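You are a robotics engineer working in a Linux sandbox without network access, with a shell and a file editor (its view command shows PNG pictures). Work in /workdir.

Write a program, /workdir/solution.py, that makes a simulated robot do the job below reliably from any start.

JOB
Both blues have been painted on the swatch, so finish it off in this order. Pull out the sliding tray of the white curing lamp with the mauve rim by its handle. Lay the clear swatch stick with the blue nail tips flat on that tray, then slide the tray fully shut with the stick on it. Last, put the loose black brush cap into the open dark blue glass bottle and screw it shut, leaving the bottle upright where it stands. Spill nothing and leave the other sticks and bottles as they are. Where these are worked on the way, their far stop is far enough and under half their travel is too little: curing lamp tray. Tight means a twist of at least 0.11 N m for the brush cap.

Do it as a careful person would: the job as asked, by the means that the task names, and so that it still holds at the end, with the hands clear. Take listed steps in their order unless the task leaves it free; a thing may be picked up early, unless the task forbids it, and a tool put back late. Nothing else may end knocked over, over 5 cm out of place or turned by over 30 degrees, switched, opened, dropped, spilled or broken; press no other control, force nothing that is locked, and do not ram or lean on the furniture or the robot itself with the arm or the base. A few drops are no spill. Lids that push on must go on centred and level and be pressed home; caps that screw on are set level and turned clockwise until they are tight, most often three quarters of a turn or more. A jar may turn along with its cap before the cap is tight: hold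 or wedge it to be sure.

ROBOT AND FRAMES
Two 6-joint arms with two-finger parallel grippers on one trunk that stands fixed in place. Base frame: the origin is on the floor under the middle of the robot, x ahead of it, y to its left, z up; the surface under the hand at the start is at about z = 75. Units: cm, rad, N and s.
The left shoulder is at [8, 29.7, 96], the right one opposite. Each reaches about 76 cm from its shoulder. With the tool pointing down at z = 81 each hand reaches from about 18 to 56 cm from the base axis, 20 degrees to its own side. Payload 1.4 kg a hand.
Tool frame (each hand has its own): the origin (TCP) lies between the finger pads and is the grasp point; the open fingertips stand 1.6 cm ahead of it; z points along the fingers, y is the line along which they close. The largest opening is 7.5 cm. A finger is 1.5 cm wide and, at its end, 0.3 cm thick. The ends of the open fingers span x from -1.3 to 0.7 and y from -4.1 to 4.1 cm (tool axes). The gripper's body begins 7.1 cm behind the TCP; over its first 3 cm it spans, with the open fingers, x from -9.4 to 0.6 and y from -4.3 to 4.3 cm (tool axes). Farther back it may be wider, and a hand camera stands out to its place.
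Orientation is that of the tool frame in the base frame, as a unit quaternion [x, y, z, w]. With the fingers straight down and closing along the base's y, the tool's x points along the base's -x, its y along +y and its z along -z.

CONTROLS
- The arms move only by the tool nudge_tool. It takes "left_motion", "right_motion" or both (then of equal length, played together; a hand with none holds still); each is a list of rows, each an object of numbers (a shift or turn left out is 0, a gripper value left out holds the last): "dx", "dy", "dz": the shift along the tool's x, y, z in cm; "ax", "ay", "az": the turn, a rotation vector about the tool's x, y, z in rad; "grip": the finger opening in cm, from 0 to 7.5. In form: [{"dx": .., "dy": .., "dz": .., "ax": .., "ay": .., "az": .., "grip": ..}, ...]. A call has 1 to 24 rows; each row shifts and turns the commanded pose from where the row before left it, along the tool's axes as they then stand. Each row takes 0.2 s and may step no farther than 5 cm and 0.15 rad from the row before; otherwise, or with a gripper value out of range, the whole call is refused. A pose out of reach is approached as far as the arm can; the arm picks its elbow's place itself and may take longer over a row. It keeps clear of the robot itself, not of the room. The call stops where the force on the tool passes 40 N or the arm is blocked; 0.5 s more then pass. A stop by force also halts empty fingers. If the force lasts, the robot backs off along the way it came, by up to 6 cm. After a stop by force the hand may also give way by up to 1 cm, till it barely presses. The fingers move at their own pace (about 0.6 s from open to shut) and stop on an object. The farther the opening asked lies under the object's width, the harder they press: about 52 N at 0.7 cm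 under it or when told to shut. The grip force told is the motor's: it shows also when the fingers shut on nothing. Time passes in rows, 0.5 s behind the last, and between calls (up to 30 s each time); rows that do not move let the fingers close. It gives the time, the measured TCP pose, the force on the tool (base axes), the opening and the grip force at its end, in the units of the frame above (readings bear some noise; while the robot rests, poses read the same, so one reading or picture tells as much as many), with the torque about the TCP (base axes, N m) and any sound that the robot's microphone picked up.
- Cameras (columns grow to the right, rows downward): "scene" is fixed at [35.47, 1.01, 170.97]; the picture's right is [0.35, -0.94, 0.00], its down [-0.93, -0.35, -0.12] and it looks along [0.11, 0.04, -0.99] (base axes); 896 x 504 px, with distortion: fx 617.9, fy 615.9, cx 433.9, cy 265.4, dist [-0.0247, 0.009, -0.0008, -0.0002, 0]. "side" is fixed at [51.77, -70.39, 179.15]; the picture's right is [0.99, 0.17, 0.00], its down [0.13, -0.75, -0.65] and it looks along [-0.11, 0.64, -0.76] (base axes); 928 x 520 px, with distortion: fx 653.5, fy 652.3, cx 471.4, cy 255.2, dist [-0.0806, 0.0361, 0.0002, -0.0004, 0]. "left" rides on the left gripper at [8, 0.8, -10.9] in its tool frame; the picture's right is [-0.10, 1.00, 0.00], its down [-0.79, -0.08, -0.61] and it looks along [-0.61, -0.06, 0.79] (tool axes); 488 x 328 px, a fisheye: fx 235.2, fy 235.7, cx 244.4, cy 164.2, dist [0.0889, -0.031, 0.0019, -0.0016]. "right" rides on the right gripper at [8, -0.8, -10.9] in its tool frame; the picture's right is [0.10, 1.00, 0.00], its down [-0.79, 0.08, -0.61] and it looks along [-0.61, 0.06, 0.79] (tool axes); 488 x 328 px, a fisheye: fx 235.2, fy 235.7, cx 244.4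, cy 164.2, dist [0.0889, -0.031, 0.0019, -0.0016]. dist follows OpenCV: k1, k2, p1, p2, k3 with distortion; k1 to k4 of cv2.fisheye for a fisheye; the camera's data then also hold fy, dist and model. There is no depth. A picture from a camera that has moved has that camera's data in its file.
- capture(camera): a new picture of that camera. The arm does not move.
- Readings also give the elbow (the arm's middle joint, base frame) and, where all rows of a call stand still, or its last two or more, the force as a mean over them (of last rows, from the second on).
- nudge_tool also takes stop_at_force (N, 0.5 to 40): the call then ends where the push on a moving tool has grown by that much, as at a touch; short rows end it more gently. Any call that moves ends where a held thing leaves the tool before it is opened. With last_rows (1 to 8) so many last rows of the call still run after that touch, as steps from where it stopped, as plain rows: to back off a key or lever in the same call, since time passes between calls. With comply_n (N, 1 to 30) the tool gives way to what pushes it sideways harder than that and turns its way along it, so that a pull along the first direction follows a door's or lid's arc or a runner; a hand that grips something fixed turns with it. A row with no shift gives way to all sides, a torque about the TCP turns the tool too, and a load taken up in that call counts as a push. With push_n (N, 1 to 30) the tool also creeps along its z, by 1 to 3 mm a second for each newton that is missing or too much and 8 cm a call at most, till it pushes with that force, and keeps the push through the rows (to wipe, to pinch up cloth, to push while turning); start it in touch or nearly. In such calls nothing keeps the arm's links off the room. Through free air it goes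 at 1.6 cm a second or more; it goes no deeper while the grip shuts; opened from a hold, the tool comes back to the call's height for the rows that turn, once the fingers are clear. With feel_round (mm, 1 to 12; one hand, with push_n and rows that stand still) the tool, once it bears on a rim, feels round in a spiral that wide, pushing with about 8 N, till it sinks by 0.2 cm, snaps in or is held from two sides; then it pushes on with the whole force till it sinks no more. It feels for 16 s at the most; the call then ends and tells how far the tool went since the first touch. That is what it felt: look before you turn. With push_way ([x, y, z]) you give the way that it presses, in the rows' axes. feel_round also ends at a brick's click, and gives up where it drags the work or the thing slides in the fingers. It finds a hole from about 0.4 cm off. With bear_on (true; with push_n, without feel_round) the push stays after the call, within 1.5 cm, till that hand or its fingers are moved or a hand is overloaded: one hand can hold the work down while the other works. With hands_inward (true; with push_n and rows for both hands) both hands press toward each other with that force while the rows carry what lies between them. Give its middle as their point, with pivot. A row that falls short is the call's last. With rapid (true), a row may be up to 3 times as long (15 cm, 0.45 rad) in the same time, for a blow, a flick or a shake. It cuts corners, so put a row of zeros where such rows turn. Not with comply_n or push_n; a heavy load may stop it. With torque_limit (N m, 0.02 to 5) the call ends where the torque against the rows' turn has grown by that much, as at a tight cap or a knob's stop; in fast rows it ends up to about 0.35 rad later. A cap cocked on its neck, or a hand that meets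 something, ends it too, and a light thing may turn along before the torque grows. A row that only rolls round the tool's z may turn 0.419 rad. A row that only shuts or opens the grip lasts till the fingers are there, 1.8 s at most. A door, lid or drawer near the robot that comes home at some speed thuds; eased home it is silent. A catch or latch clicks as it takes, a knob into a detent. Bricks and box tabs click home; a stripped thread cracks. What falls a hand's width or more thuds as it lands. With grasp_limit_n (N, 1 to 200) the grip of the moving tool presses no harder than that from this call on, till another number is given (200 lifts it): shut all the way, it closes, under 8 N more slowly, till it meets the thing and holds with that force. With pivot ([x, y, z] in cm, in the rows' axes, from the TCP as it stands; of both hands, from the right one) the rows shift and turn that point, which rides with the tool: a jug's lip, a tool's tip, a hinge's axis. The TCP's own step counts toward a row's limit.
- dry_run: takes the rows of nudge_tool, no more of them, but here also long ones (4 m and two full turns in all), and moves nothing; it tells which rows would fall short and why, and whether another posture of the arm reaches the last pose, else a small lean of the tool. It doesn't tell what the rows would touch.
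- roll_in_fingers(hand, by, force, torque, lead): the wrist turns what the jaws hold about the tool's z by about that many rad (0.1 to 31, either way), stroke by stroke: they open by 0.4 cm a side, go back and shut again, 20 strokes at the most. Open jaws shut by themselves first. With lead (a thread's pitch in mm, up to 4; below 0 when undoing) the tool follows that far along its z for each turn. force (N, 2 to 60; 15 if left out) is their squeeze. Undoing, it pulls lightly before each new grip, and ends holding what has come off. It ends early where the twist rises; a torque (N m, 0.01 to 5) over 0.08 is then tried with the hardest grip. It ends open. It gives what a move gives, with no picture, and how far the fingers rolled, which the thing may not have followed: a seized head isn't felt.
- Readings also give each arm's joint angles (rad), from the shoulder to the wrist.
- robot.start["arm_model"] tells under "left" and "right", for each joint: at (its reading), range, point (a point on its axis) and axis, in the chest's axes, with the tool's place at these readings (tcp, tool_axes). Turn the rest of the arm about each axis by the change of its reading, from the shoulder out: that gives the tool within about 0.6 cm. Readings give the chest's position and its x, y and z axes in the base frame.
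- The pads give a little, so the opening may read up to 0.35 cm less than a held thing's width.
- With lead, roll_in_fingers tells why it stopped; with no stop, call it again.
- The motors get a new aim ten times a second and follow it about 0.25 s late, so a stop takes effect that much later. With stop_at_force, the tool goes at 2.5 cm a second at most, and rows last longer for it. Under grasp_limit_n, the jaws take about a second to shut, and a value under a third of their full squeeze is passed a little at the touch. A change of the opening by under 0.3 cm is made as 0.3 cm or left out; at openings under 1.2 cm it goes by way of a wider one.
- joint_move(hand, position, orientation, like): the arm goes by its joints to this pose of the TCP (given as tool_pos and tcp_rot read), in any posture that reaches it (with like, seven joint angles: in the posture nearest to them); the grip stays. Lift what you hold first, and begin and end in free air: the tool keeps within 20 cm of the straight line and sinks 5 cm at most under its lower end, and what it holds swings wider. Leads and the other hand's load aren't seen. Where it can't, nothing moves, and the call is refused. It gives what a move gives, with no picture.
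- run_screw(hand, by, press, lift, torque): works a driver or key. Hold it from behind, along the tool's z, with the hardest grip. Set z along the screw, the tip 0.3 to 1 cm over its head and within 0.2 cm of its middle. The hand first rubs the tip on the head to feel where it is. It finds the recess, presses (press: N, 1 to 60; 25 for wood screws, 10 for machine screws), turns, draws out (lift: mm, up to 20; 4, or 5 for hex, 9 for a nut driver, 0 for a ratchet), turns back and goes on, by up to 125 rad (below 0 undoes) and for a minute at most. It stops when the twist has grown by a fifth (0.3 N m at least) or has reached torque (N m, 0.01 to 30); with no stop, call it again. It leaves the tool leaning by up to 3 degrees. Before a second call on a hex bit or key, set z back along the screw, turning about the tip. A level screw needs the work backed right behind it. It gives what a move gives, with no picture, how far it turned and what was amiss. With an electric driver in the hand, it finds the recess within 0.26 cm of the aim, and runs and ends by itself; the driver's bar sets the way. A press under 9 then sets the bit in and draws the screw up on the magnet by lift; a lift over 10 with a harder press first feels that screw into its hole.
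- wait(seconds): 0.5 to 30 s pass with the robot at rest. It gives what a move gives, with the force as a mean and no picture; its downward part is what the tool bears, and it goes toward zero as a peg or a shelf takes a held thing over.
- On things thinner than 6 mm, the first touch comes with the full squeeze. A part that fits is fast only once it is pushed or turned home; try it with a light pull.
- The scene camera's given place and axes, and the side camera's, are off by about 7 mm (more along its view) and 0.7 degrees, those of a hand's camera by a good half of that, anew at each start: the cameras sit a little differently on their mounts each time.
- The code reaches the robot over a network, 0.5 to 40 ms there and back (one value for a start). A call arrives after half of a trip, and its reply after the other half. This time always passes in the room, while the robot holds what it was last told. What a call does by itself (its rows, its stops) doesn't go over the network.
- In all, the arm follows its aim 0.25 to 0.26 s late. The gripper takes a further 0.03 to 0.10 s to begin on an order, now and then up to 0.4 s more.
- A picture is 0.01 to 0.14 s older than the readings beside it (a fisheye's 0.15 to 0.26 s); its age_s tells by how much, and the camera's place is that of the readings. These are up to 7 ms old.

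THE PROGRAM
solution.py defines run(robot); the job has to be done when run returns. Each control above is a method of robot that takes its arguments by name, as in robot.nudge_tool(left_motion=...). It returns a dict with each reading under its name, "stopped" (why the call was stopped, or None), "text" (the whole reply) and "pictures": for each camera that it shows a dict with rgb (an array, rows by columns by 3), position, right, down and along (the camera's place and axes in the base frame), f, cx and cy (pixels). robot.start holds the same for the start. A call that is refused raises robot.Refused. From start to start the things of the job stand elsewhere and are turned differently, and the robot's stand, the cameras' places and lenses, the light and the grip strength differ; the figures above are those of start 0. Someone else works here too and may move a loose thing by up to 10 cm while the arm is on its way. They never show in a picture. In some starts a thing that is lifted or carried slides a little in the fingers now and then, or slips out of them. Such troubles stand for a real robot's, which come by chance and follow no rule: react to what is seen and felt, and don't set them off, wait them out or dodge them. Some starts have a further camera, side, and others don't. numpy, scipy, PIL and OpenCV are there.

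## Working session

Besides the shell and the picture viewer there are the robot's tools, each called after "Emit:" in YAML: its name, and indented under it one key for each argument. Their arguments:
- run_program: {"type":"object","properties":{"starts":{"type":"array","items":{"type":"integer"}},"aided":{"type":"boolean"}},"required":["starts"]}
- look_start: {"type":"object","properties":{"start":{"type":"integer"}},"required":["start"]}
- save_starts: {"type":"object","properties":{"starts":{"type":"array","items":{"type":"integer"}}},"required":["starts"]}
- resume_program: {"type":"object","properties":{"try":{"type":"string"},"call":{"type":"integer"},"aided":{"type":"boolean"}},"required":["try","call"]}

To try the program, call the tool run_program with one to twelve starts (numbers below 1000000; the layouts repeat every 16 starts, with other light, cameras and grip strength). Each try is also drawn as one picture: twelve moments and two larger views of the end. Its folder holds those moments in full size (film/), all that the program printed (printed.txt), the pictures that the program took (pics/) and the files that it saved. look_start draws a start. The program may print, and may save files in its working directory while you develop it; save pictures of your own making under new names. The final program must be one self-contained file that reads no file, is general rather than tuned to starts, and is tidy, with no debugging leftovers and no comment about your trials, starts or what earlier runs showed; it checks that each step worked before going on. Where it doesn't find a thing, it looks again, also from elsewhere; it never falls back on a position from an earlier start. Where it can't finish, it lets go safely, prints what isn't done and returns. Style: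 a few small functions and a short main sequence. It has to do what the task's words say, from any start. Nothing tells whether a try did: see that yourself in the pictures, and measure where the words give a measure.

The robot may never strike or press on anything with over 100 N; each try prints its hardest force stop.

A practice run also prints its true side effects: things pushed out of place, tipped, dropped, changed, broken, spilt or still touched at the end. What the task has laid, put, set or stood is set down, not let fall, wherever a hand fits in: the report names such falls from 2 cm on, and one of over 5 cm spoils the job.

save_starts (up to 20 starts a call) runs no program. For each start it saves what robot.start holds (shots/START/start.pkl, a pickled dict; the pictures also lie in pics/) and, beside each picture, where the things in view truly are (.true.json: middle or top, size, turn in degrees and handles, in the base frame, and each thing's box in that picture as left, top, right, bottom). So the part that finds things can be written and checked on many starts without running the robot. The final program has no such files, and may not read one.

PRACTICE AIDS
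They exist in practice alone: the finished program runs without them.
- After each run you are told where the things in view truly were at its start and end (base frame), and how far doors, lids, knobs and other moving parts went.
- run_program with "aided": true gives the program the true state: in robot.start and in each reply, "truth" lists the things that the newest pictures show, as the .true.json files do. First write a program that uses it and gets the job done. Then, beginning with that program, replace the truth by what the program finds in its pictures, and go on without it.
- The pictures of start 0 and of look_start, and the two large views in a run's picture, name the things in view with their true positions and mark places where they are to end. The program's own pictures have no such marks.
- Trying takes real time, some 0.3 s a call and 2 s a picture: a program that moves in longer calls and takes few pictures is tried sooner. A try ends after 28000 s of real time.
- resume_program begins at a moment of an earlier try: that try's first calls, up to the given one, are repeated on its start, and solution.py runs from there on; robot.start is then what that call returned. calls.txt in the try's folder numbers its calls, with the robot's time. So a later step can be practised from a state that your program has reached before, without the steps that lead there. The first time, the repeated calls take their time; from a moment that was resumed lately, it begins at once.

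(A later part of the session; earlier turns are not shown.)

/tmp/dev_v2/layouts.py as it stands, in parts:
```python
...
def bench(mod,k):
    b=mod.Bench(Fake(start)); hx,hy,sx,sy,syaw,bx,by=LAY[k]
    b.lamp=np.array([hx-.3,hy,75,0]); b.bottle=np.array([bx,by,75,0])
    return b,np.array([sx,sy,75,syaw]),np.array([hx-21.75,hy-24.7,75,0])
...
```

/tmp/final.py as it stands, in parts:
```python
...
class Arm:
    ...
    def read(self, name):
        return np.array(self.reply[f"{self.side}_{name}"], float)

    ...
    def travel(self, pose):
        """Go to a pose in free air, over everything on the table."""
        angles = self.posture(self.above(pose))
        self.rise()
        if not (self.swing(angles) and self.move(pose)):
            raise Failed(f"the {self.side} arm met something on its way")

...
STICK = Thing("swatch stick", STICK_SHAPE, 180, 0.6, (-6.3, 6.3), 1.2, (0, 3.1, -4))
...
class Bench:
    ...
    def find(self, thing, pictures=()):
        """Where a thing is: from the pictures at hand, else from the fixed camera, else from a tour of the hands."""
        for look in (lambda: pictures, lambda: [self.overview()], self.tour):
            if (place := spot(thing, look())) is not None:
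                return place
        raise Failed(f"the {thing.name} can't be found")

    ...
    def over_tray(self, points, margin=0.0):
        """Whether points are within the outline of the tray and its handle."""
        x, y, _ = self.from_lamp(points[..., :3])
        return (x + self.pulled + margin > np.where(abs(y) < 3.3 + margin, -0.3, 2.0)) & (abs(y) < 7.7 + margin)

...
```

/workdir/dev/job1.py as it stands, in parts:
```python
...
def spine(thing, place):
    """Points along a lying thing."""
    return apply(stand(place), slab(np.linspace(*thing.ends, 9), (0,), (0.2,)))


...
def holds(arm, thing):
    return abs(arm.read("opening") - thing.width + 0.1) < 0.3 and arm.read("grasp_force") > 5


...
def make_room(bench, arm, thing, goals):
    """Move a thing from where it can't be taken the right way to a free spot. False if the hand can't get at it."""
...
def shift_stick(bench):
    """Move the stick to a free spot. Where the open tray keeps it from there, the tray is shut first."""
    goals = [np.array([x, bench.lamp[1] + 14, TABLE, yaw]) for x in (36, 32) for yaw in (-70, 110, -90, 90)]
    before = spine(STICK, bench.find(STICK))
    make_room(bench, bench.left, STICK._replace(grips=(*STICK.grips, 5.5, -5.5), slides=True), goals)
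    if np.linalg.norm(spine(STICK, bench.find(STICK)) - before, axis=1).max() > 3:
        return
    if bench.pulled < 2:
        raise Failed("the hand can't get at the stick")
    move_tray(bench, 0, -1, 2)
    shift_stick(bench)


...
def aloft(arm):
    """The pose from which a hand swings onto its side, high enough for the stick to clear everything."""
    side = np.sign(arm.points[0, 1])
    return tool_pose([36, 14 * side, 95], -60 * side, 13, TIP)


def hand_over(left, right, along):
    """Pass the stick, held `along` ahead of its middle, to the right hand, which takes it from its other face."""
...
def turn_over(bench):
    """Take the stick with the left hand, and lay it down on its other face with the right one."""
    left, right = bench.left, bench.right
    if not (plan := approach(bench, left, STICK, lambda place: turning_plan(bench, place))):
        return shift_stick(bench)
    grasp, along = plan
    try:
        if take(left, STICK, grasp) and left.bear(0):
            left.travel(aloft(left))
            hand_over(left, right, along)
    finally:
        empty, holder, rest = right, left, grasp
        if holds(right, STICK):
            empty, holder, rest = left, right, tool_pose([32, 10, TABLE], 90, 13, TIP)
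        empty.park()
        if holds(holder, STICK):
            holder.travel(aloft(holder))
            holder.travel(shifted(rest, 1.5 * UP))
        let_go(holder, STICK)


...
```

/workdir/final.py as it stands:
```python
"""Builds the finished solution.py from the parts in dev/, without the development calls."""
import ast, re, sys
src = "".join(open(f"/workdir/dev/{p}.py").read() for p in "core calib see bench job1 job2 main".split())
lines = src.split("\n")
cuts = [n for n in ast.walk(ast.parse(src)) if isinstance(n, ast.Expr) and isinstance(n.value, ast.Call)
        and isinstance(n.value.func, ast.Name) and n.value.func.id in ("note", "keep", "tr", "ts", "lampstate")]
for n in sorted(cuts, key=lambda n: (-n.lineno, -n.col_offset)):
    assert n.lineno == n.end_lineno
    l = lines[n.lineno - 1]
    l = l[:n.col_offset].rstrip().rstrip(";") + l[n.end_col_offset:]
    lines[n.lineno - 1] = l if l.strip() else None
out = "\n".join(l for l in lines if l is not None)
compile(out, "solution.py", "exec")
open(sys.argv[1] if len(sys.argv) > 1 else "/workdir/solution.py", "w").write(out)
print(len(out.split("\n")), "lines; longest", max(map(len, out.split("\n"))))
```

```bash
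cd /workdir && cp /tmp/solution_v2.py solution.py && cat dev/bench.py dev/job2.py dev/e21.py
```

```text
# ---------------------------------------------------------------- the bench

class Thing(NamedTuple):
    name: str
    shape: list
    least: float                # the least fit that counts as seeing it
    swing: int = 180            # how far it may be turned, in degrees
    ends: tuple = ()            # of a lying thing, along its x
    width: float = 0.0
    grips: tuple = ()           # where along its x it may be taken, the best place first
    flips: tuple = (0, 180)     # the hand's yaws against its own
    slides: bool = False        # whether it is to be moved without lifting it


LAMP = Thing("lamp", HANDLE_SHAPE + RIM_SHAPE, 0.72, swing=30)
BOTTLE = Thing("bottle", BOTTLE_SHAPE, 0.7, swing=0)
STICK = Thing("swatch stick", STICK_SHAPE, 0.6, ends=(-6.3, 6.3), width=1.2, grips=(-3.4, -4.5, 0, 3.1))
CAP = Thing("brush cap", CAP_SHAPE, 0.68, ends=(-1.85, 5.1), width=1.85, grips=(0, -0.8, 0.8, -1.4))
PULL, BED = 12.4, 1.2       # the tray's travel, and the height of its bed over the table


def spot(thing, pictures):
    """Where on the table some pictures show a thing best. None if they don't show it."""
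    best = thing.least, None
    for picture, x, y in product(pictures, (33, 60), (0, 32, -32)):
        if best[0] < 0.85:
            best = max(best, locate(picture, thing.shape, [x, y, TABLE, 0], 17, thing.swing), key=lambda fit: fit[0])
    note('find', thing.name, best)
    return best[1]


class Bench:
    """The two arms, the fixed camera, and the places of the lamp and the bottle, which the hands keep clear of."""

    def __init__(self, robot):
        self.robot = robot
        self.arms = self.right, self.left = Arm(robot, "right"), Arm(robot, "left")
        self.right.pair = self.left.pair = self.arms
        self.scene = self.lamp = self.home = self.bottle = None
        self.pulled, self.loaded = 0.0, False

    def park(self):
        for arm in self.arms:
            arm.park()

    def overview(self):
        """A picture from the fixed camera, with the hands out of the way."""
        self.park()
        picture = Picture(self.robot.capture(camera="scene")["pictures"]["scene"])
        picture.pose = self.scene.pose if self.scene else picture.told
        return picture

    def tour(self, views):
        """Pictures of the table, taken by the hands."""
        pictures = []
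        for arm in self.arms:
            for *place, yaw, pitch in views[arm.side]:
                if (angles := arm.posture(tool_pose(place, yaw, pitch))) is not None and arm.swing(angles):
                    pictures.append(arm.look())
            arm.park()
        return pictures

    def survey(self):
        """Calibrate the arms and the cameras, and find the lamp and the bottle."""
        self.scene, pictures = self.overview(), self.tour(SURVEY)
        if calibrate(self.arms, self.scene, pictures) < 0.5:
            raise Failed("the cameras' pictures don't fit together")
        self.lamp, self.bottle = (self.find(thing, [self.scene, *pictures]) for thing in (LAMP, BOTTLE))
        self.home = self.lamp.copy()

    def find(self, thing, pictures=()):
        """Where a thing is: from the pictures at hand, else from the fixed camera, else from tours of the hands."""
        for look in (lambda: pictures, lambda: [self.overview()], lambda: self.tour(SURVEY), lambda: self.tour(ENDS)):
            if (place := spot(thing, look())) is not None:
                return place
        raise Failed(f"the {thing.name} can't be found")

    def lying(self, thing):
        """Where a loose thing lies, on the table or on the tray."""
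        place = self.find(thing)
        return place + [0, 0, BED * self.over_tray(place), 0]

    def over_tray(self, points, margin=0.0):
        """Whether points are within the outline of the tray and its handle."""
        x, y, _ = self.from_lamp(points[..., :3])
        return (x + self.pulled + margin > np.where(abs(y) < 3.3 + margin, -0.3, 2.0)) & (abs(y) < 7.7 + margin)

    def by_lamp(self, x, y, z, yaw=0):
        """A place given in the lamp's frame, whose origin lies on the table under the shut tray's handle."""
        return np.r_[apply(stand(self.lamp), [x, y, z]), self.lamp[3] + yaw]

    def from_lamp(self, points):
        """The x, y and z of points in the lamp's frame."""
        return apply(np.linalg.inv(stand(self.lamp)), points).T

    def dragged(self):
        """How far the lamp has come along with its tray."""
        return np.clip(self.from_lamp(self.home[:3])[0], 0, 5)

    def clear(self, points):
        """Whether points keep off the robot's base, the lamp and its tray, the things beside it, and the bottle."""
        x, y, z = self.from_lamp(points)
        side, off = abs(y), np.hypot(*(points[:, :2] - self.bottle[:2]).T)
        base = (points[:, 0] < 18.7) & (z > 6) & (z < 17)
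        lamp = (x > np.where(side < 11.5, 2.6, -1)) & (z < 10) & ((side > 7.5) | (z > 6))
        tray = self.over_tray(points, 0.6) & (z > 0.3) & (z < BED - 0.1)
        mat = (x > -8) & (y < -28) & (z < 2.6)
        return not np.any(base | lamp | tray | mat | (z < -0.1) | (off < 2.15) & (z < 4.2) | (off < 1.3) & (z < 5.8))

    def free(self, arm, poses, points):
        """Whether an arm can take points that ride on its tool through poses."""
        return all(self.clear(apply(pose, points)) for pose in poses[:1] + route(poses, 1.5)) and arm.reaches(poses)


# ---------------------------------------------------------------- the cap

NECK = 5.2          # the height of the bottle's mouth
SQUEEZE = 20        # N of grip on the cap, at which the pads slip before the thread is strained
TIGHT = 0.17        # N m of twist, safely more than the 0.11 that the job asks
CAP_PITCH = 40      # how far the fingers lean toward the brush of the lying cap
IN_HAND = np.linalg.inv(tool_pose([-0.4, 0, -0.95], 0, CAP_PITCH, TIP))     # the held cap's middle, in the tool frame


def side_view(bench, neck, bearings):
    """Look at the brush over the bottle with the left hand, along the first bearing that shows both."""
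    arm, other = bench.left, apply(bench.right.pose(), hull(2))
    for bearing, back, aside in product(bearings, (20, 22, 25), (-35, 0, 40)):
        pose = view(arm, neck, 16, back, bearing, 20, aside)
        away = shifted(raised(pose), [0, 11, 0])
        apart = np.linalg.norm(apply(pose, hull(7.5))[:, None] - other, axis=-1).min()
        if apart > 5 and bench.free(arm, [away, pose], hull(7.5)):
            arm.travel(away)
            arm.move(pose)
            seen = brush_offset(arm.look(), neck)
            arm.move(away)
            if seen:
                note('side', bearing, back, aside, seen[1:])
                return seen
    raise Failed("the brush can't be seen over the bottle")


def find_brush(bench, neck, yaw):
    """Where the brush ends, and by how many degrees the cap leans toward `yaw`."""
    views = [side_view(bench, neck, bearings) for bearings in ((-120, -110, -100, -90, -80), (-40, -50, -30, -60))]
    sights, sideways, heights, leans = map(np.array, zip(*views))
    across = np.cross(UP, sights)
    offset = np.linalg.solve(across[:, :2], sideways)
    height = np.mean(heights + sights[:, :2] @ offset * sights[:, 2])
    share = across @ heading(yaw)
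    return neck + [*offset, height], np.degrees(np.arctan(share @ leans / (share @ share)))


def peck(arm, pose):
    """Lower the cap from a pose, and again a little aside if its rim stops on the neck. True if it sank home."""
    arm.settle(pose)
    top = arm.pose()[2, 3]
    arm.lower(6)
    for way in (0, 180, 90, 270):
        if 3 < top - arm.pose()[2, 3] < 4.25:
            note('skirt', top - arm.pose()[2, 3])
            arm.move(shifted(pose, 0.15 * heading(way) - 2.5 * UP))
            arm.lower(3.5)
    note('depth', top - arm.pose()[2, 3])
    return top - arm.pose()[2, 3] > 4.25


def insert_brush(bench, yaw):
    """Turn the held cap upright, line its brush up with the bottle's mouth, and lower it in."""
    arm, neck, pitch = bench.right, bench.bottle[:3] + NECK * UP, CAP_PITCH - 90
    brush = apply(IN_HAND, [CAP.ends[1], 0, 0])

    def over(height):
        return tool_pose(neck + height * UP, yaw, pitch, brush)

    arm.travel(over(3))
    for turns in range(12):
        arm.settle(over(0.6 if turns else 2))
        if not holds(arm, CAP):
            raise Failed("the cap slipped out of the fingers")
        end, lean = find_brush(bench, neck, yaw)
        miss = end - apply(arm.pose(), brush)
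        note('miss', miss, 'offset', end - neck, 'lean', lean); tr('measured')
        brush, pitch = apply(np.linalg.inv(arm.pose()), end), pitch + lean * (abs(lean) > 3.5)
        if np.linalg.norm(miss[:2]) > 0.25 or abs(lean) > 3.5 or not turns:
            continue
        for aside in (0, 0.1, -0.1):
            if peck(arm, shifted(over(0.6), aside * heading(70 * turns - 70))) and holds(arm, CAP):
                return
            arm.move(over(1))
    raise Failed("the brush doesn't get into the bottle")


def holding_pose(bench, yaw):
    """The right hand's pose round the bottle's body."""
    return tool_pose(bench.bottle[:3] + 2.9 * UP, yaw, -44, (-0.2, 0, 0.9))


def turning_pose(bench, yaw, back=0.0):
    """The left hand's pose round the cap on the bottle, or `back` from there."""
    return tool_pose(bench.bottle[:3] + 7.2 * UP, yaw, 60, (-0.2, 0, 0.3 + back))


def stroke(bench, yaw):
    """The yaws, running clockwise, at which the left hand can hold the cap across from the right hand at `yaw`."""
    return [turned for turned in range(yaw + 36, yaw - 37, -6)
            if bench.free(bench.left, [turning_pose(bench, turned, back) for back in (5, 0)], hull(3.6))]


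def working_yaw(bench):
    """The right hand's yaw at the bottle that leaves the left hand the longest stroke."""
    palm = hull(5.2)[hull(5.2)[:, 2] < -3]
    yaws = [yaw for yaw in (-75, -90, -60, -105, -45, -120, -30)
            if bench.free(bench.right, [shifted(holding_pose(bench, yaw), up * UP) for up in (12, 0)], palm)]
    best = max(yaws, key=lambda yaw: min(len(stroke(bench, yaw)), 10), default=None)
    if best is None or len(stroke(bench, best)) < 5:
        raise Failed("the hands can't both get at the bottle")
    return best


def cap_plan(bench, place):
    """How to take the cap by its middle from behind, so that it can be turned upright."""
    from_behind = CAP._replace(grips=(0,), flips=(0,))
    return next(((grasp,) for grasp in grasps(bench, bench.right, from_behind, place, (CAP_PITCH,), (0,))), None)


def shift_cap(bench):
    """Move the cap to a spot with room to take it from behind."""
    goals = [bench.by_lamp(x, y, 0, yaw)
             for yaw, y, x in product((0, 25, -25, 50, -50), (-24, -30, -18, -36, -12), (-17, -14))]
    roomy = (goal for goal in goals if np.hypot(*(goal - bench.bottle)[:2]) > 8
             and all(cap_plan(bench, goal + [x, y, 0, 0]) for x in (-1, 1) for y in (-1, 1)))
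    if not make_room(bench, bench.right, CAP, list(islice(roomy, 10))):
        raise Failed("the hand can't get at the cap")


def seat_cap(bench):
    """Take the lying cap from behind and set it on the bottle. The right hand stays there, open."""
    arm = bench.right
    bench.bottle = bench.find(BOTTLE)
    for _ in range(4):
        if poses := approach(bench, arm, CAP, lambda place: cap_plan(bench, place)):
            break
        shift_cap(bench)
    else:
        raise Failed("the cap can't be taken the right way round")
    bench.yaw = working_yaw(bench)
    try:
        if not take(arm, CAP, poses[0]):
            raise Failed("the fingers missed the cap")
        arm.grip(0, 30)
        arm.bear(0)
        insert_brush(bench, bench.yaw)
    except Failed:
        if holds(arm, CAP):
            arm.travel(shifted(poses[0], 3 * UP))
        let_go(arm, CAP)
        raise
    note('bottle moved', apply(arm.pose(), IN_HAND[:3, 3])[:2] - bench.bottle[:2]); tr('inserted', True)
    bench.bottle[:2] = apply(arm.pose(), IN_HAND[:3, 3])[:2]
    arm.grip(5.2)


@contextmanager
def holding_bottle(bench):
    """Hold the bottle by its sides with the right hand."""
    arm, pose = bench.right, holding_pose(bench, bench.yaw)
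    if np.linalg.norm(gap(arm.pose(), pose)[0]) > 7:
        arm.travel(shifted(pose, 7 * UP))
    try:
        arm.glide(pose, 0.7)
        if abs(arm.grip(0, 30) - 3.15) > 0.35:
            raise Failed("the bottle can't be held")
        note('hold', arm.read('opening')); tr('held', True)
        yield
    finally:
        arm.back_off(5.2, 5)
        arm.park()


def sweep(bench, yaws, limit=np.inf):
    """Turn the left hand through yaws until the twist between the hands stays over `limit`. Gives the twists."""
    twists = []
    for yaw in yaws[1:]:
        if not bench.left.move(turning_pose(bench, yaw)):
            raise Failed("the hand met something beside the cap")
        twists.append((bench.left.read("wrist_torque")[2] - bench.right.read("wrist_torque")[2]) / 2)
        if len(twists) > 2 and np.mean(twists[-3:]) > limit:
            break
    note('wound', np.array(twists)); tr('turned', True)
    return twists


def tighten(bench, yaws):
    """Turn the cap until two strokes running meet a firm twist. The pads slip on it before it is overtightened."""
    arm, idle = bench.left, np.mean(sweep(bench, yaws))
    squeeze, firm = SQUEEZE, 0
    for _ in range(1100 // (yaws[0] - yaws[-1]) + 3):
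        arm.move(turning_pose(bench, yaws[0]))
        note('before', gap(arm.true_pose(arm.aim), arm.pose())[0])
        arm.grip(0, squeeze)
        note('grip', arm.read('opening'), gap(arm.true_pose(arm.aim), arm.pose())[0])
        if not holds(arm, CAP):
            raise Failed("the fingers missed the cap on the bottle")
        arm.bear(2)
        twist = np.mean(sweep(bench, yaws, idle + TIGHT)[-3:]) - idle
        firm = firm + 1 if twist > TIGHT else 0
        if firm == 2:
            return
        if TIGHT / 2 < twist < TIGHT:
            squeeze += 3
        arm.bear(0)
        arm.grip(3.6)
    raise Failed("the cap doesn't get tight")


def screw_cap(bench):
    """Screw the cap tight with the left hand while the right hand holds the bottle."""
    arm, yaws = bench.left, stroke(bench, bench.yaw)
    note('yaws', bench.yaw, yaws)
    with holding_bottle(bench):
        arm.grip(3.6)
        arm.travel(turning_pose(bench, yaws[0], 5))
        try:
            arm.glide(turning_pose(bench, yaws[0]), 0.8)
            tighten(bench, yaws)
        finally:
            arm.back_off(3.6, 5)
            arm.park()


def st(bench, tag):
    bench.overview(); t = truth('blue swatch stick')
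    note('STICK', tag, t['centre'], 'yaw', t['yaw'], 'tilt', t['tilt'])


def attempt(bench, step):
    for _ in range(3):
        try: return step(bench)
        except Failed as e: note('FAILED', e)


def run(robot):
    bench = Bench(robot); bench.survey()
    attempt(bench, open_tray)
    for n in range(4):
        try: turn_over(bench)
        except Failed as e: note('FAILED', e)
        st(bench, 'flipped')
        if truth('blue swatch stick')['tilt'] > 90: break
    for n in range(3):
        try:
            load_lamp(bench); break
        except Failed as e: note('FAILED', e)
    bench.park()
```

```bash
cd /workdir && cat dev/see.py dev/calib.py; ls runs | tail -5; cat s.sh n.sh
```

```text
# ---------------------------------------------------------------- finding things

def rod(a, b, radius):
    """The corners of a cylinder from a to b."""
    across = np.linalg.svd([np.subtract(b, a)])[2][1:]
    angles = np.linspace(0, 2 * np.pi, 24, endpoint=False)
    ring = radius * np.c_[np.cos(angles), np.sin(angles)] @ across
    return np.vstack([ring + a, ring + b])


def slab(xs, ys, zs):
    return np.array([[x, y, z] for x in xs for y in ys for z in zs], float)


# Each shape lists convex parts with their colours. Its frame stands on the ground under it, with x along its yaw.
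HANDLE_SHAPE = [("mauve", rod((0, -2.95, 1.5), (0, 2.95, 1.5), 0.35)),
                ("mauve", slab((2.05, 2.5), (-7.7, 7.7), (1.0, 1.8))),
                *[("mauve", rod((0, y, 1.5), (2.1, y, 1.5), 0.35)) for y in (-2.95, 2.95)]]
RIM_SHAPE = [*[("mauve", slab((2.95, 3.15), (8.5 * side, 10.05 * side), (0.75, 7.2))) for side in (-1, 1)],
             ("mauve", np.vstack([slab((2.95, 3.15), (-y, y), (z,)) for y, z in ((9.9, 6.95), (9, 8.4), (7, 9.2))]))]
STICK_SHAPE = [("navy tip", slab((-2.3, -0.14), (-0.5, 0.5), (0.3, 0.4))),
               ("cyan tip", slab((1.06, 3.22), (-0.5, 0.5), (0.3, 0.4)))]
CAP_SHAPE = [("black", rod((-1.85, 0, 0.95), (1.85, 0, 0.95), 0.92)),
             ("navy", rod((1.85, 0, 0.95), (4.15, 0, 0.95), 0.22)),
             ("black", rod((4.15, 0, 0.95), (5.1, 0, 0.95), 0.17)),
             ("navy", rod((-1.87, 0, 0.95), (-1.85, 0, 0.95), 0.76))]
BOTTLE_SHAPE = [("polish", rod((0, 0, 2.4), (0, 0, 2.7), 1.35))]
GLINT = {"black": 0.4, "polish": 1.2}       # half the width of the highlights that hide a colour


def ramp(values, low, high):
    return np.clip((values - low) / (high - low), 0, 1)


def colours(picture):
    """How surely each pixel has each colour, judged against the grey of the table top."""
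    table = np.dstack([*np.meshgrid(np.arange(24, 56, 0.5), np.arange(-25, 35, 0.5)), np.full((120, 64), TABLE)])
    seen = picture.sample(picture.rgb, table)[picture.sample(picture.clear, table) > 0.99]
    grey = np.median(seen if len(seen) > 50 else picture.rgb.reshape(-1, 3), axis=0)
    smooth = cv2.GaussianBlur(np.float32(picture.rgb), (0, 0), 0.6)
    red, green, blue = np.moveaxis(np.log((smooth + 6) / np.float32(grey + 6)), -1, 0)
    bluish, greenish = ramp(blue - red, 0.2, 0.6), ramp((green - red) / np.maximum(blue - red, 0.1), 0.35, 0.55)
    dark = ramp(-(red + green) / 2, 0.45, 0.9)
    tint = blue - red - np.float32(cv2.medianBlur(np.uint8(255 * ramp(blue - red, -1, 1)), 41)) / 127 + 1
    pale = ramp(tint, 0.08, 0.22) * ramp(cv2.dilate(tint, disc(4)), 0.78, 0.64)     # paint seen through the stick
    paint = np.maximum(bluish, pale)
    return {"navy": bluish * (1 - greenish), "polish": bluish * (1 - greenish), "black": dark * (1 - bluish),
            "navy tip": paint * (1 - greenish), "cyan tip": paint * greenish, "pale": pale,
            "mauve": ramp((red + blue) / 2 - green, 0.04, 0.12) * ramp(abs(blue - red), 0.3, 0.2) * (1 - dark)}


def stand(place):
    """The frame of a place, which is x, y, the ground's z, and the yaw in degrees."""
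    return frame(place[:3], turn([0, 0, np.radians(place[3])]))


def disc(radius):
    return cv2.getStructuringElement(cv2.MORPH_ELLIPSE, (int(radius) * 2 + 1,) * 2)


def outlines(shape, place, eye, level):
    """The parts of a shape at a place as an eye sees them on a level plane, from that place, the farthest first."""
    parts = [(colour, apply(stand(place), corners) - eye) for colour, corners in shape]
    for colour, ways in sorted(parts, key=lambda part: -np.linalg.norm(part[1].mean(0))):
        yield colour, (eye + ways * (level - eye[2]) / np.minimum(ways[:, 2:], -1))[:, :2] - place[:2]


def match(picture, shape, place, reach, spins, pixel):
    """Where a shape fits a picture best within `reach` of a place, and how well, from 0 to 1."""
    eye, level = picture.pose[:3, 3], place[2] + np.mean([corners[:, 2].mean() for _, corners in shape])
    radius = max(np.hypot(*points.T).max() for _, points in outlines(shape, place, eye, level))
    half = int(min(radius + 1.5, 20) / pixel)
    steps = np.arange(-half - int(reach / pixel), half + int(reach / pixel) + 1) * pixel
    plane = np.dstack([*np.meshgrid(place[0] + steps, place[1] + steps), np.full((len(steps),) * 2, level)])
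    steep = np.linalg.norm(plane - eye, axis=-1)[half:-half, half:-half] < 1.7 * (eye[2] - level)
    seen = {colour: cv2.morphologyEx(picture.sample(picture.colours[colour] * picture.clear, plane), cv2.MORPH_CLOSE,
                                     disc(GLINT.get(colour, 0) / pixel)) for colour in dict(shape)}
    best = -1, place
    for spin in spins:
        drawn, scores = {colour: np.zeros((2 * half + 1,) * 2, np.float32) for colour in seen}, np.float32(steep)
        for colour, points in outlines(shape, place + [0, 0, 0, spin], eye, level):
            outline = cv2.convexHull(np.int32((points / pixel + half) * 16))
            for name, mask in drawn.items():
                cv2.fillConvexPoly(mask, outline, int(name == colour), shift=4)
        for colour, mask in drawn.items():
            shared = cv2.matchTemplate(seen[colour], mask, cv2.TM_CCORR)
            around = cv2.matchTemplate(seen[colour], cv2.dilate(mask, disc(1 / pixel)), cv2.TM_CCORR)
            scores *= np.maximum(2 * shared / (around + mask.sum() + 1), 0) ** (1 / len(seen))
        _, score, _, (u, v) = cv2.minMaxLoc(cv2.GaussianBlur(scores, (0, 0), 1))
        if score > best[0]:
            best = score, place + [steps[half + u], steps[half + v], 0, spin]
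    return best


def locate(picture, shape, place, reach, swing=180):
    """Look for a shape within `reach` cm and `swing` degrees of a place. Gives the fit, from 0 to 1, and the place."""
    if not hasattr(picture, "colours"):
        picture.colours = colours(picture)
    place = np.array(place, float)
    for most, widest, step, pixel in ((99, 180, 10, 0.25), (3, 10, 5, 0.2), (0.8, 6, 2, 0.08), (0.25, 1.5, 0.5, 0.04)):
        turns = min(swing, widest) // step
        score, place = match(picture, shape, place, min(reach, most), np.arange(-turns, turns + 1) * step, pixel)
        if score < 0.3:
            break
    return score, place


def brush_offset(picture, neck):
    """How a picture from the side shows the upright brush against the bottle whose neck is at about `neck`.

    Gives the line of sight, the tip's offset from the neck across it and upward, and the stem's lean. Or None.
    """
    sight = neck - picture.pose[:3, 3]
    sight /= np.hypot(*sight[:2])
    pixel, squash = 0.03, 2.5 / np.hypot(*(neck - picture.pose[:3, 3])[:2]) - sight[2]
    across, up = np.meshgrid(np.arange(-4, 4, pixel), np.arange(-5.5, 6.5, pixel))
    rgb = picture.sample(np.float32(picture.rgb), neck + across[..., None] * np.cross(UP, sight) + up[..., None] * UP)
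    red, green, blue = np.moveaxis(rgb / np.median(rgb, axis=(0, 1)) + 0.05, -1, 0)
    v, u = np.mgrid[-90:91, -60:61] * pixel

    def fit(image, depth, allowed, part=1):
        """The best allowed place of a figure, given by how deep each point lies in it."""
        edge = (np.tanh(depth / 0.11) - np.tanh(depth / 0.3)) * part
        _, score, _, spot = cv2.minMaxLoc(cv2.filter2D(image, -1, (edge - edge.mean()) / abs(edge).sum()) * allowed)
        return score, across[spot[::-1]], up[spot[::-1]]

    polish = fit(blue - red, 1.3 - np.hypot(u, v / squash), up < -1)
    over_polish = np.hypot(across - polish[1], 3 * (up - polish[2] - 2.55)) < 0.3
    glass = fit(np.log(green / red), 0.6 - abs(u), over_polish, abs(v) < 0.45)
    dark = blue - red - 2 * np.minimum(green, 1)
    stem, lean = max((fit(dark, np.minimum(0.2 - abs(u - lean * v), v), up > polish[2] + 2), lean)
                     for lean in np.arange(-0.4, 0.41, 0.01))
    along = (abs(across - stem[1] - lean * (up - stem[2])) < 0.02) & (up > polish[2] + 2.4)
    tip = fit(dark, v, along & (abs(up - stem[2] - 0.3) < 1.2), (abs(u) < 0.15) & (abs(v) < 0.8))
    tint = np.log(blue / red)[along & (abs(up - tip[2] - 1.7) < 0.5)]
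    note('brush', polish, glass, (tint.mean(),), lean)
    if polish[0] < 0.04 or not tint.size or tint.mean() < 0.2:
        return None
    return sight, tip[1] - glass[1] - 0.05, tip[2] - polish[2] - 2.96, lean


# ---------------------------------------------------------------- calibration

# The poses from which each hand looks over the middle of the table, and over its ends: x, y, z, yaw and pitch.
SURVEY = {"right": [(34, -10, 89, -25, -30), (50, -5, 93, 15, 22), (39, -16, 93, 90, 10),
                    (35, -7, 91, 22, 32), (35, -21, 89, -80, 10), (36, -4, 90, -72, -40)],
          "left": [(34, 14, 92, 90, -42), (38, 10, 90, 35, 34), (55, 14, 93, -14, 20),
                   (33, -5, 90, 14, 0), (36, 14, 93, -65, 35), (34, 15, 90, -60, -15)]}
ENDS = {"right": [(36, -30, 95, -90, 0), (33, -33, 94, 0, -15)], "left": [(36, 30, 95, 90, 0), (33, 33, 94, 0, -15)]}
FINGERTIP = np.array([0.4, 0.2, 1.6])      # the corner that a hand camera sees, its y counted from the pad


def texture(rgb, blur):
    lab = cv2.cvtColor(np.float32(rgb) / 255, cv2.COLOR_RGB2Lab)
    return cv2.GaussianBlur(lab, (0, 0), blur) - cv2.GaussianBlur(lab, (0, 0), 4 * blur)


def peak(scores):
    """The best place in a map of match scores, from its middle, with a matrix that weighs a miss. Or None."""
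    _, best, _, (u, v) = cv2.minMaxLoc(scores)
    if best < 0.6 or min(u, v) == 0 or max(u, v) == len(scores) - 1:
        return None
    near = scores[v - 1:v + 2, u - 1:u + 2].astype(float)
    mixed = (near[0, 2] + near[2, 0] - near[0, 0] - near[2, 2]) / 4
    curve = np.array([[2 * best - near[1, 0] - near[1, 2], mixed], [mixed, 2 * best - near[0, 1] - near[2, 1]]])
    sharp, ways = np.linalg.eigh(curve)
    if sharp[0] <= 1e-6:
        return None
    offset = np.linalg.solve(curve, [near[1, 2] - near[1, 0], near[2, 1] - near[0, 1]]) / 2
    sharp[sharp < 0.15 * sharp[1]] = 0
    return np.array([u, v]) - len(scores) // 2 + np.clip(offset, -1, 1), (ways * np.sqrt(sharp / (1.03 - best))).T


def tie_points(picture, other, half, search, blur):
    """Patches of the table top that a hand's picture shares with another picture."""
    height, width = picture.clear.shape
    pixels = np.dstack(np.meshgrid(np.arange(width), np.arange(height))).astype(float)
    table = picture.hit(picture.rays(pixels), TABLE)
    usable = (other.sample(other.clear, table) * picture.clear > 0.99) & (table[..., 0] > 20)
    usable &= np.linalg.norm(table - picture.pose[:3, 3], axis=-1) < 55
    expected, reach = texture(other.sample(other.rgb, table), blur), half + search
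    seen = cv2.copyMakeBorder(texture(picture.rgb, blur), *[reach] * 4, cv2.BORDER_CONSTANT)
    ties = []
    for v in range(half, height - half, half + 2):
        for u in range(half, width - half, half + 2):
            patch = np.s_[v - half:v + half + 1, u - half:u + half + 1]
            if usable[patch].all() and expected[patch].std() > 0.25:
                window = seen[v:v + 2 * reach + 1, u:u + 2 * reach + 1]
                if found := peak(cv2.matchTemplate(window, expected[patch], cv2.TM_CCOEFF_NORMED)):
                    ties.append((table[v, u], pixels[v, u] + found[0], found[1] * 2 * blur))
    if len(ties) < 8:
        return None
    points, found, weights = map(np.array, zip(*ties))
    return picture, other, (points - other.pose[:3, 3]) @ other.pose[:3, :3], found, weights


def find_fingers(arm, pictures):
    """Mask the open fingers in a hand's pictures; give their tips in the tool frame and in the pictures."""
    light = np.percentile([picture.rgb.mean(2) for picture in pictures], 60, axis=0).astype(np.float32)
    tips = FINGERTIP * [[1, -1, 1], [1, 1, 1]] + np.outer([-0.5, 0.5], [0, arm.read("opening"), 0])
    pixels = []
    for u, v in pictures[0].project(apply(pictures[0].pose @ np.linalg.inv(arm.camera), tips)).astype(int):
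        window = cv2.resize(light[v - 25:v + 25, u - 25:u + 25], None, fx=4, fy=4, interpolation=cv2.INTER_CUBIC)
        limit = (np.median(window[:40]) + np.percentile(window, 4)) / 2
        _, parts, stats, _ = cv2.connectedComponentsWithStats(np.uint8(window < limit))
        rows, columns = np.nonzero(parts == 1 + stats[1:, 4].argmax())
        pixels.append(np.array([columns[rows < rows.min() + 8].mean(), rows.min()]) / 4 + [u - 25.4, v - 25.4])
    arm.clear[:] = cv2.erode(np.float32(light > 0.55 * np.median(light[:120])), np.ones((7, 7)))
    return tips, np.array(pixels)


def calibrate(arms, scene, shots):
    """Find the arms' joint offsets and all cameras' places from how their pictures fit together on the table top.

    Gives the share of the hands' pictures that agree with the result.
    """
    own = [[shot for shot in shots if shot.arm is arm] for arm in arms]
    fingers = [find_fingers(arm, pictures) for arm, pictures in zip(arms, own)]
    in_turn = [pair for pictures in own for pair in zip(pictures, pictures[-1:] + pictures)]
    pairs = [(shot, scene) for shot in shots] + in_turn + list(zip(*own))
    spread = np.r_[Arm.SPREAD, Arm.SPREAD, 0.7, 0.7, 1.2, [0.012] * 3]

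    def misses(errors, ties):
        *own_errors, mount = np.split(errors * spread, [15, 30])
        for arm, values in zip(arms, own_errors):
            arm.assume(values)
        scene.pose = scene.told @ frame(mount[:3], turn(mount[3:]))
        for shot in shots:
            shot.pose = shot.arm.true_pose(shot.angles, shot.way) @ shot.arm.camera
        return [np.einsum("nij,nj->ni", weights, picture.project(other.hit(rays, TABLE)) - found)
                for picture, other, rays, found, weights in ties]

    def cost(errors, ties, scale):
        miss = np.vstack(misses(errors, ties))
        size = np.linalg.norm(miss, axis=1, keepdims=True) / scale + 1e-9
        tips = [pictures[0].project(apply(pictures[0].pose @ np.linalg.inv(arm.camera), points)) - pixels
                for arm, pictures, (points, pixels) in zip(arms, own, fingers)]
        return np.r_[(0.3 * miss * np.sqrt(np.log1p(size ** 2)) / size).ravel(), 2 * np.ravel(tips), errors]

    errors = np.zeros(36)
    for half, search, blur, scales in ((20, 32, 2.0, (20, 6)), (14, 12, 1.5, (3,)), (10, 4, 1.2, (1,))):
        ties = [tie for pair in pairs if (tie := tie_points(*pair, half, search, blur))]
        if not ties:
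            return 0.0
        for scale in scales:
            errors = least_squares(cost, errors, args=(ties, scale), max_nfev=12, ftol=1e-4).x
    note('calib', errors[:15], errors[15:30], errors[30:])
    agreeing = [(np.linalg.norm(miss, axis=1) < 1.5).sum() for miss in misses(errors, ties)]
    return np.mean([sum(count for count, tie in zip(agreeing, ties) if shot in tie[:2]) > 40 for shot in shots])
056_start3
056_start316
056_start45
056_start6
056_start9
#!/bin/bash
# s.sh RUNPREFIX : one short summary for each start
cd /workdir
for d in runs/$1_start*; do python3 - $d <<'P'
import sys,re,numpy as np
d=sys.argv[1]; L=[re.sub(r' +',' ',l.replace('np.float64','').strip()) for l in open(d+'/notes.txt')]
num=lambda l:[float(x) for x in re.findall(r'-?\d+\.?\d*(?:e-?\d+)?',l)]
out=[];F=[];hold=False
for l in L:
    w=l.split(' ',1)
    if len(w)<2: continue
    t=w[1]
    if t.startswith('hold ['): hold=True;F=[]
    elif t.startswith('held ['): hold=False; out.append('F%.1f/%.1f'%(np.median([f[0] for f in F]),np.median([f[2] for f in F])) if F else 'F-')
    elif t.startswith('glide') and hold: F.append(num(t)[3:6])
    elif t.startswith('LAMP all'): n=num(t); out.append('tray %.1f lamp %.1f'%(n[0],n[0]+n[1]))
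    elif t.startswith('pulled'): out.append('p%.2f'%num(t)[0])
    elif t.startswith('STEP'): out.append('|'+w[0])
    elif t.startswith('took'): out.append('took%.2f'%num(t)[0])
    elif t.startswith('STOP'): out.append('STOP'+w[0]+':'+('left tool' if 'left the tool' in t else t[16:70]))
    elif t.startswith('FAILED'): out.append(w[0]+t)
    elif t.startswith('depth'): out.append('d%.1f'%num(t)[0])
    elif t.startswith('miss'): out.append('m')
    elif t.startswith('on bed'): out.append('bed%.2f'%num(t)[0])
    elif t.startswith('wound'): out.append('%.2f'%np.mean(num(t)[-3:]))
    elif t.startswith('KEY heard'): out.append(w[0]+t[9:])
    elif t.startswith('short'): out.append('short'+w[0])
    elif t.startswith('TRUE end'): out.append(t[5:])
print(d[5:],'L%d'%(int(d.split('start')[1].split('_')[0])%16),' '.join(out))
P
done
#!/bin/bash
# n.sh RUN [extra grep -v pattern]
grep -v "calib\|glide\|None)\| find \| brush (\|^ ${2:+\\|$2}" runs/$1/notes.txt | sed 's/np.float64//g; s/\([0-9]\.[0-9][0-9][0-9]\)[0-9]*/\1/g; s/  */ /g' | cut -c1-190
```

```bash
cd /workdir && ./n.sh 056_start45 | tail -60; grep -n "find swatch" runs/056_start45/notes.txt | sed 's/np.float64//g' | cut -c1-200 | tail -20; cat dev/debug.py
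```

```text
300 KEY heard thud
304 LAMP all -0.0 [[61.9, 9.6, 76.5]] [-1.0, 0.02, 0.0]
304 held [66.35 3.32 83.75] [-0.2 0.1 7.8]
317 sight lamp's rim 0.796 [61.42 9.74 75. -1. ]
321 sight tray's handle 0.704 [61.51 9.74 75. -0.5 ]
321 pulled -0.129
336 approach swatch stick 0.839 [ 42.5 4.33 75. 160.5 ] [ 42.46 4.29 75. 160.5 ]
344 bear [ 0.08 -0.02 0.3 ] [-0.07 -0.08 0.14] [-2.7 1.8 4.2] [ 0. 0.09 -0.01] [ 0.74 -0.57 1.35]
344 touch [ 0.08 -0.02 0.1 ] [-2.7 1.8 4.2]
345 took 1.15 29.8 [ 0.07 -0.08 0.09]
347 bear [ 0.21 -0.23 0.25] [-0.9 -0.52 -0.03] [-1. -1. -0.5] [-0.04 -0.06 0.05] [ 0.2 -0.19 -0.25]
348 lower 0.5 [ 0.25 -0.26 0.28] [-4.6 0.8 7.6]
348 laid [37.29 20.59 75.08] [-4.6 0.8 7.6]
366 sight lamp's rim 0.822 [61.47 9.74 75. -1. ]
370 sight tray's handle 0.710 [61.56 9.78 75. -0.5 ]
370 pulled -0.129
385 slow fingers 0 0.03
393 bear [-0.01 -0.01 -0.18] [ 0.22 -0.25 -0.12] [-5.7 -1.7 3.6] [-0.03 -0.1 -0.02] [0.81 0.57 3.18]
394 bear [-0.02 -0.03 -0.28] [ 0.23 -0.08 -0.08] [0.9 0.8 6.8] [ 0.03 0.08 -0.04] [1.73 1.03 5.39]
395 bear [-0.1 -0.02 -0.4 ] [ 0.02 0.27 -0.07] [0.8 1.6 7.8] [ 0.02 0. -0.01] [2.7 1.57 7.51]
396 bear [-0.13 -0.02 -0.42] [0.07 0.39 0.01] [-7.6 -3. 7.6] [ 0.11 -0.11 -0.05] [2.76 1.62 7.68]
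396 hold [66.43 3.36 83.78] [-0.14 -0.02 -0.42] [-7.6 -3. 7.6]
397 bear [-0.2 -0.17 -0.12] [ 0.11 0.4 -0.2 ] [-3.9 0.1 3.9] [0.16 0.02 0.13] [ 1.05 -0.46 1.88]
398 bear [-0.2 -0.18 -0.2 ] [ 0.11 0.63 -0.2 ] [-6.9 1.9 7.1] [-0.03 -0.12 0.03] [ 2.23 -0.88 3.34]
399 bear [-0.25 -0.25 -0.24] [ 0.06 0.67 -0.33] [-1.7 0. 8.3] [ 0. 0.02 -0.1 ] [ 3.19 -1.31 4.51]
423 LAMP all 12.16 [[49.7, 9.9, 76.0]] [-1.0, 0.02, -0.03]
423 held [66.45 3.4 83.83] [-2.6 -0.5 7.6]
436 sight lamp's rim 0.884 [61.39 9.69 75. -1. ]
440 sight tray's handle 0.786 [49.41 10.03 75. -1. ]
440 pulled 11.982
450 approach swatch stick 0.791 [ 36.38 23.46 75. 111. ] [ 36.17 23.54 75. 112. ]
450 face 0.791 0.630
460 approach swatch stick 0.809 [ 36.38 23.58 75. 111. ] [ 36.17 23.54 75. 112. ]
468 bear [ 0.23 -0.09 0.27] [-0.05 -0.62 -0.01] [-3. 0.5 5. ] [ 0.07 0.12 -0.02] [ 0.42 -0.28 0.75]
468 touch [ 0.25 -0.09 0.07] [-3. 0.5 5. ]
469 took 1.12 27.0 [-0.12 -0.15 0.07]
470 bear [-0.08 -0.13 0.28] [-0.27 0.24 -0. ] [-3.3 0.7 4.1] [ 0.03 0. -0.03] [-0.27 -0.2 0.4 ]
494 STICK offered [52.7, 0.1, 95.5] yaw -180.0 tilt 72 [94.7, 96.3]
495 STOP nudge_tool stopped in row 1 (left hand): the held thing left the tool; the commanded pose is now the measured one
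495 
495 passed 4.5 0.91 0.59 0.0 [ 0.28 -0.01 0.47] [ 0.47 -0.09 0.64]
498 STICK passed [52.5, 0.5, 95.8] yaw 109.0 tilt 7 [94.9, 96.7]
500 KEY heard thud
532 sight lamp's rim 0.883 [61.43 9.77 75. -1. ]
536 sight tray's handle 0.790 [49.41 9.98 75. -1. ]
536 pulled 12.022
558 bear [ 0.08 -0.09 -0.23] [-0.1 0.23 -0.01] [-11.2 -4. 3.9] [ 0.01 -0.12 -0.03] [0.7 0.45 2.88]
559 bear [ 0.08 0.02 -0.35] [-0.11 0.03 -0.12] [-5. -1.7 6.7] [ 0.05 -0.07 0.05] [1.61 1.03 5.08]
560 bear [ 0.06 -0.03 -0.5 ] [-0.22 0.24 -0.11] [-8. -2.5 8.3] [ 0.1 -0.1 0.02] [2.62 1.51 7.18]
561 bear [ 0.11 -0.11 -0.51] [-0.12 0.19 -0.23] [-0.1 0. 8.7] [ 0.07 0.07 -0.03] [2.77 1.47 7.37]
561 hold [66.62 3.17 83.68] [ 0.11 -0.11 -0.52] [-0.1 0. 8.7]
562 bear [-0.11 -0.11 -0.04] [ 0.25 0.03 -0.32] [-2.4 0.5 5.1] [0.03 0.04 0.08] [ 0.75 -0.44 1.32]
587 LAMP all -0.0 [[62.5, 9.5, 76.5]] [-1.0, 0.02, 0.0]
587 held [66.65 3.22 83.69] [ 0.2 -1. 7.4]
600 sight lamp's rim 0.808 [62.02 9.69 75. -1. ]
604 sight tray's handle 0.708 [62.15 9.69 75. -1. ]
604 pulled -0.168
748 FAILED the hand can't get at the stick
940 FAILED the hand can't get at the stick
1132 FAILED the hand can't get at the stick
348:801 find swatch stick (0.6, None)
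349:844 find swatch stick (0.7652087211608887, array([68.  ,  1.96, 75.  , 46.  ]))
350:844 find swatch stick (0.6, None)
351:849 find swatch stick (0.6, None)
352:892 find swatch stick (0.7649313807487488, array([68.04,  2.  , 75.  , 46.  ]))
353:892 find swatch stick (0.6, None)
354:897 find swatch stick (0.6, None)
355:940 find swatch stick (0.7738298177719116, array([68.04,  2.  , 75.  , 46.  ]))
357:940 find swatch stick (0.6, None)
358:945 find swatch stick (0.6, None)
359:988 find swatch stick (0.7621654868125916, array([68.  ,  2.08, 75.  , 46.  ]))
360:988 find swatch stick (0.6, None)
361:993 find swatch stick (0.6, None)
362:1036 find swatch stick (0.766943097114563, array([68.09,  2.04, 75.  , 46.  ]))
363:1036 find swatch stick (0.6, None)
364:1041 find swatch stick (0.6, None)
365:1084 find swatch stick (0.7501890659332275, array([68.09,  2.04, 75.  , 46.  ]))
366:1084 find swatch stick (0.6, None)
367:1089 find swatch stick (0.6, None)
368:1132 find swatch stick (0.7760947346687317, array([67.96,  2.  , 75.  , 45.5 ]))


# ---- development only
import pickle as _pickle, time as _time, traceback as _tb
np.set_printoptions(precision=2, suppress=True, linewidth=170)
class _Spy:
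    def __init__(s, robot):
        s._r = robot; s.start = robot.start; s.Refused = robot.Refused; s.log = [('start', {}, robot.start)]; s.out = open('notes.txt', 'w')
    def __getattr__(s, name):
        def call(**k):
            r = getattr(s._r, name)(**k); s.log.append((name, k, r))
            if r.get('stopped'): note('STOP', name, r['stopped'])
            for key in r:
                if key not in _KNOWN and not key.startswith(("left","right","stop")): note('KEY', key, r[key])
            return r
        return call
_spy = None
_KNOWN = ("kept","taken","stopped","text","chest axes","pictures","truth","chest position","time","arm_model")
def note(*a):
    if _spy: print(len(_spy.log) - 1, *a, file=_spy.out, flush=True)
def keep(name, value):
    if _spy: _spy.log[-1][2].setdefault('kept', {})[name] = value
def truth(name, k=0):
    for n, _, r in _spy.log[::-1]:
        T = sorted([t for t in r.get('truth', []) if t['name'] == name], key=lambda t: t.get('centre', [0])[0])
        if T and (name != 'brush cap' or T[0]['centre'][0] < 52): return T[k]
def lampstate(b,t):
    if 'truth' not in _spy.start: return
    r=b.robot.capture(camera='scene')
    if 'truth' in r:
        try: T=truth('curing lamp tray'); note('   LAMP',t,T['now'],T['handles'],T['axis'])
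        except Exception: note('   LAMP unseen')
def tr(tag,look=False):
    if 'truth' not in _spy.start: return
    if look: _spy.capture(camera='scene' if look == 'scene' else 'right')
    c,b=truth('brush cap'),truth('blue polish bottle')
    if c and b: note('TRUE',tag,'cap',c['centre'],c['foot_top_z'][1],c['tilt'],c['yaw'],'bottle',b['centre'],b['tilt'],b['yaw']); keep('true',(c,b))
def ts(tag):
    if 'truth' not in _spy.start: return
    for cam in ('scene', 'right', 'left'): _spy.capture(camera=cam)
    t = truth('blue swatch stick'); note('STICK', tag, t['centre'], 'yaw', t['yaw'], 'tilt', t['tilt'], t['foot_top_z'])
_run = run
_look = Arm.look
def _kept_look(self):
    p = _look(self); keep('pose', p.pose); keep('tool', self.pose()); keep('state', (self.angles(), self.way, None)); return p
Arm.look = _kept_look
def run(robot):
    global _spy
    _spy = _Spy(robot)
    try: _run(_spy)
    except Exception: _tb.print_exc()
    finally: _pickle.dump(_spy.log, open('log.pkl', 'wb'))
```

```bash
cd /workdir && python3 - <<'E'
p='dev/job1.py'; s=open(p).read()
old='''    before = spine(STICK, bench.find(STICK))
    make_room(bench, bench.left, STICK._replace(grips=(*STICK.grips, 5.5, -5.5), slides=True), goals)
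    if np.linalg.norm(spine(STICK, bench.find(STICK)) - before, axis=1).max() > 3:
        return
    if bench.pulled < 2:
'''
new='''    before = bench.find(STICK)
    make_room(bench, bench.left, STICK._replace(grips=(*STICK.grips, 5.5, -5.5), slides=True), goals)
    after = bench.find(STICK)
    if np.linalg.norm(spine(STICK, after) - spine(STICK, before), axis=1).max() > 3:
        return
    if bench.pulled < 2 or bench.over_tray(after):
'''
assert old in s; s=s.replace(old,new)
old='''            left.travel(aloft(left))
            hand_over(left, right, along)
'''
new='''            left.travel(aloft(left))
            if holds(left, STICK):
                hand_over(left, right, along)
'''
assert old in s; s=s.replace(old,new)
open(p,'w').write(s)
E
python3 final.py && python3 dev/lint.py; md5sum solution.py; grep -n "note\|ts(\|tr(" solution.py | head
```

```text
1342 lines; longest 120
long calibrate 36
long brush_offset 30
unused def run
unused def __init__
unused def __init__
unused def __init__
undefined set()
lines >120: 0  >130: 0
9f5929dd1dea26de2f9eca65f8bebb17  solution.py
446:def tie_points(picture, other, half, search, blur):
477:        _, parts, stats, _ = cv2.connectedComponentsWithStats(np.uint8(window < limit))
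514:        ties = [tie for pair in pairs if (tie := tie_points(*pair, half, search, blur))]
619:    if not hasattr(picture, "colours"):
```

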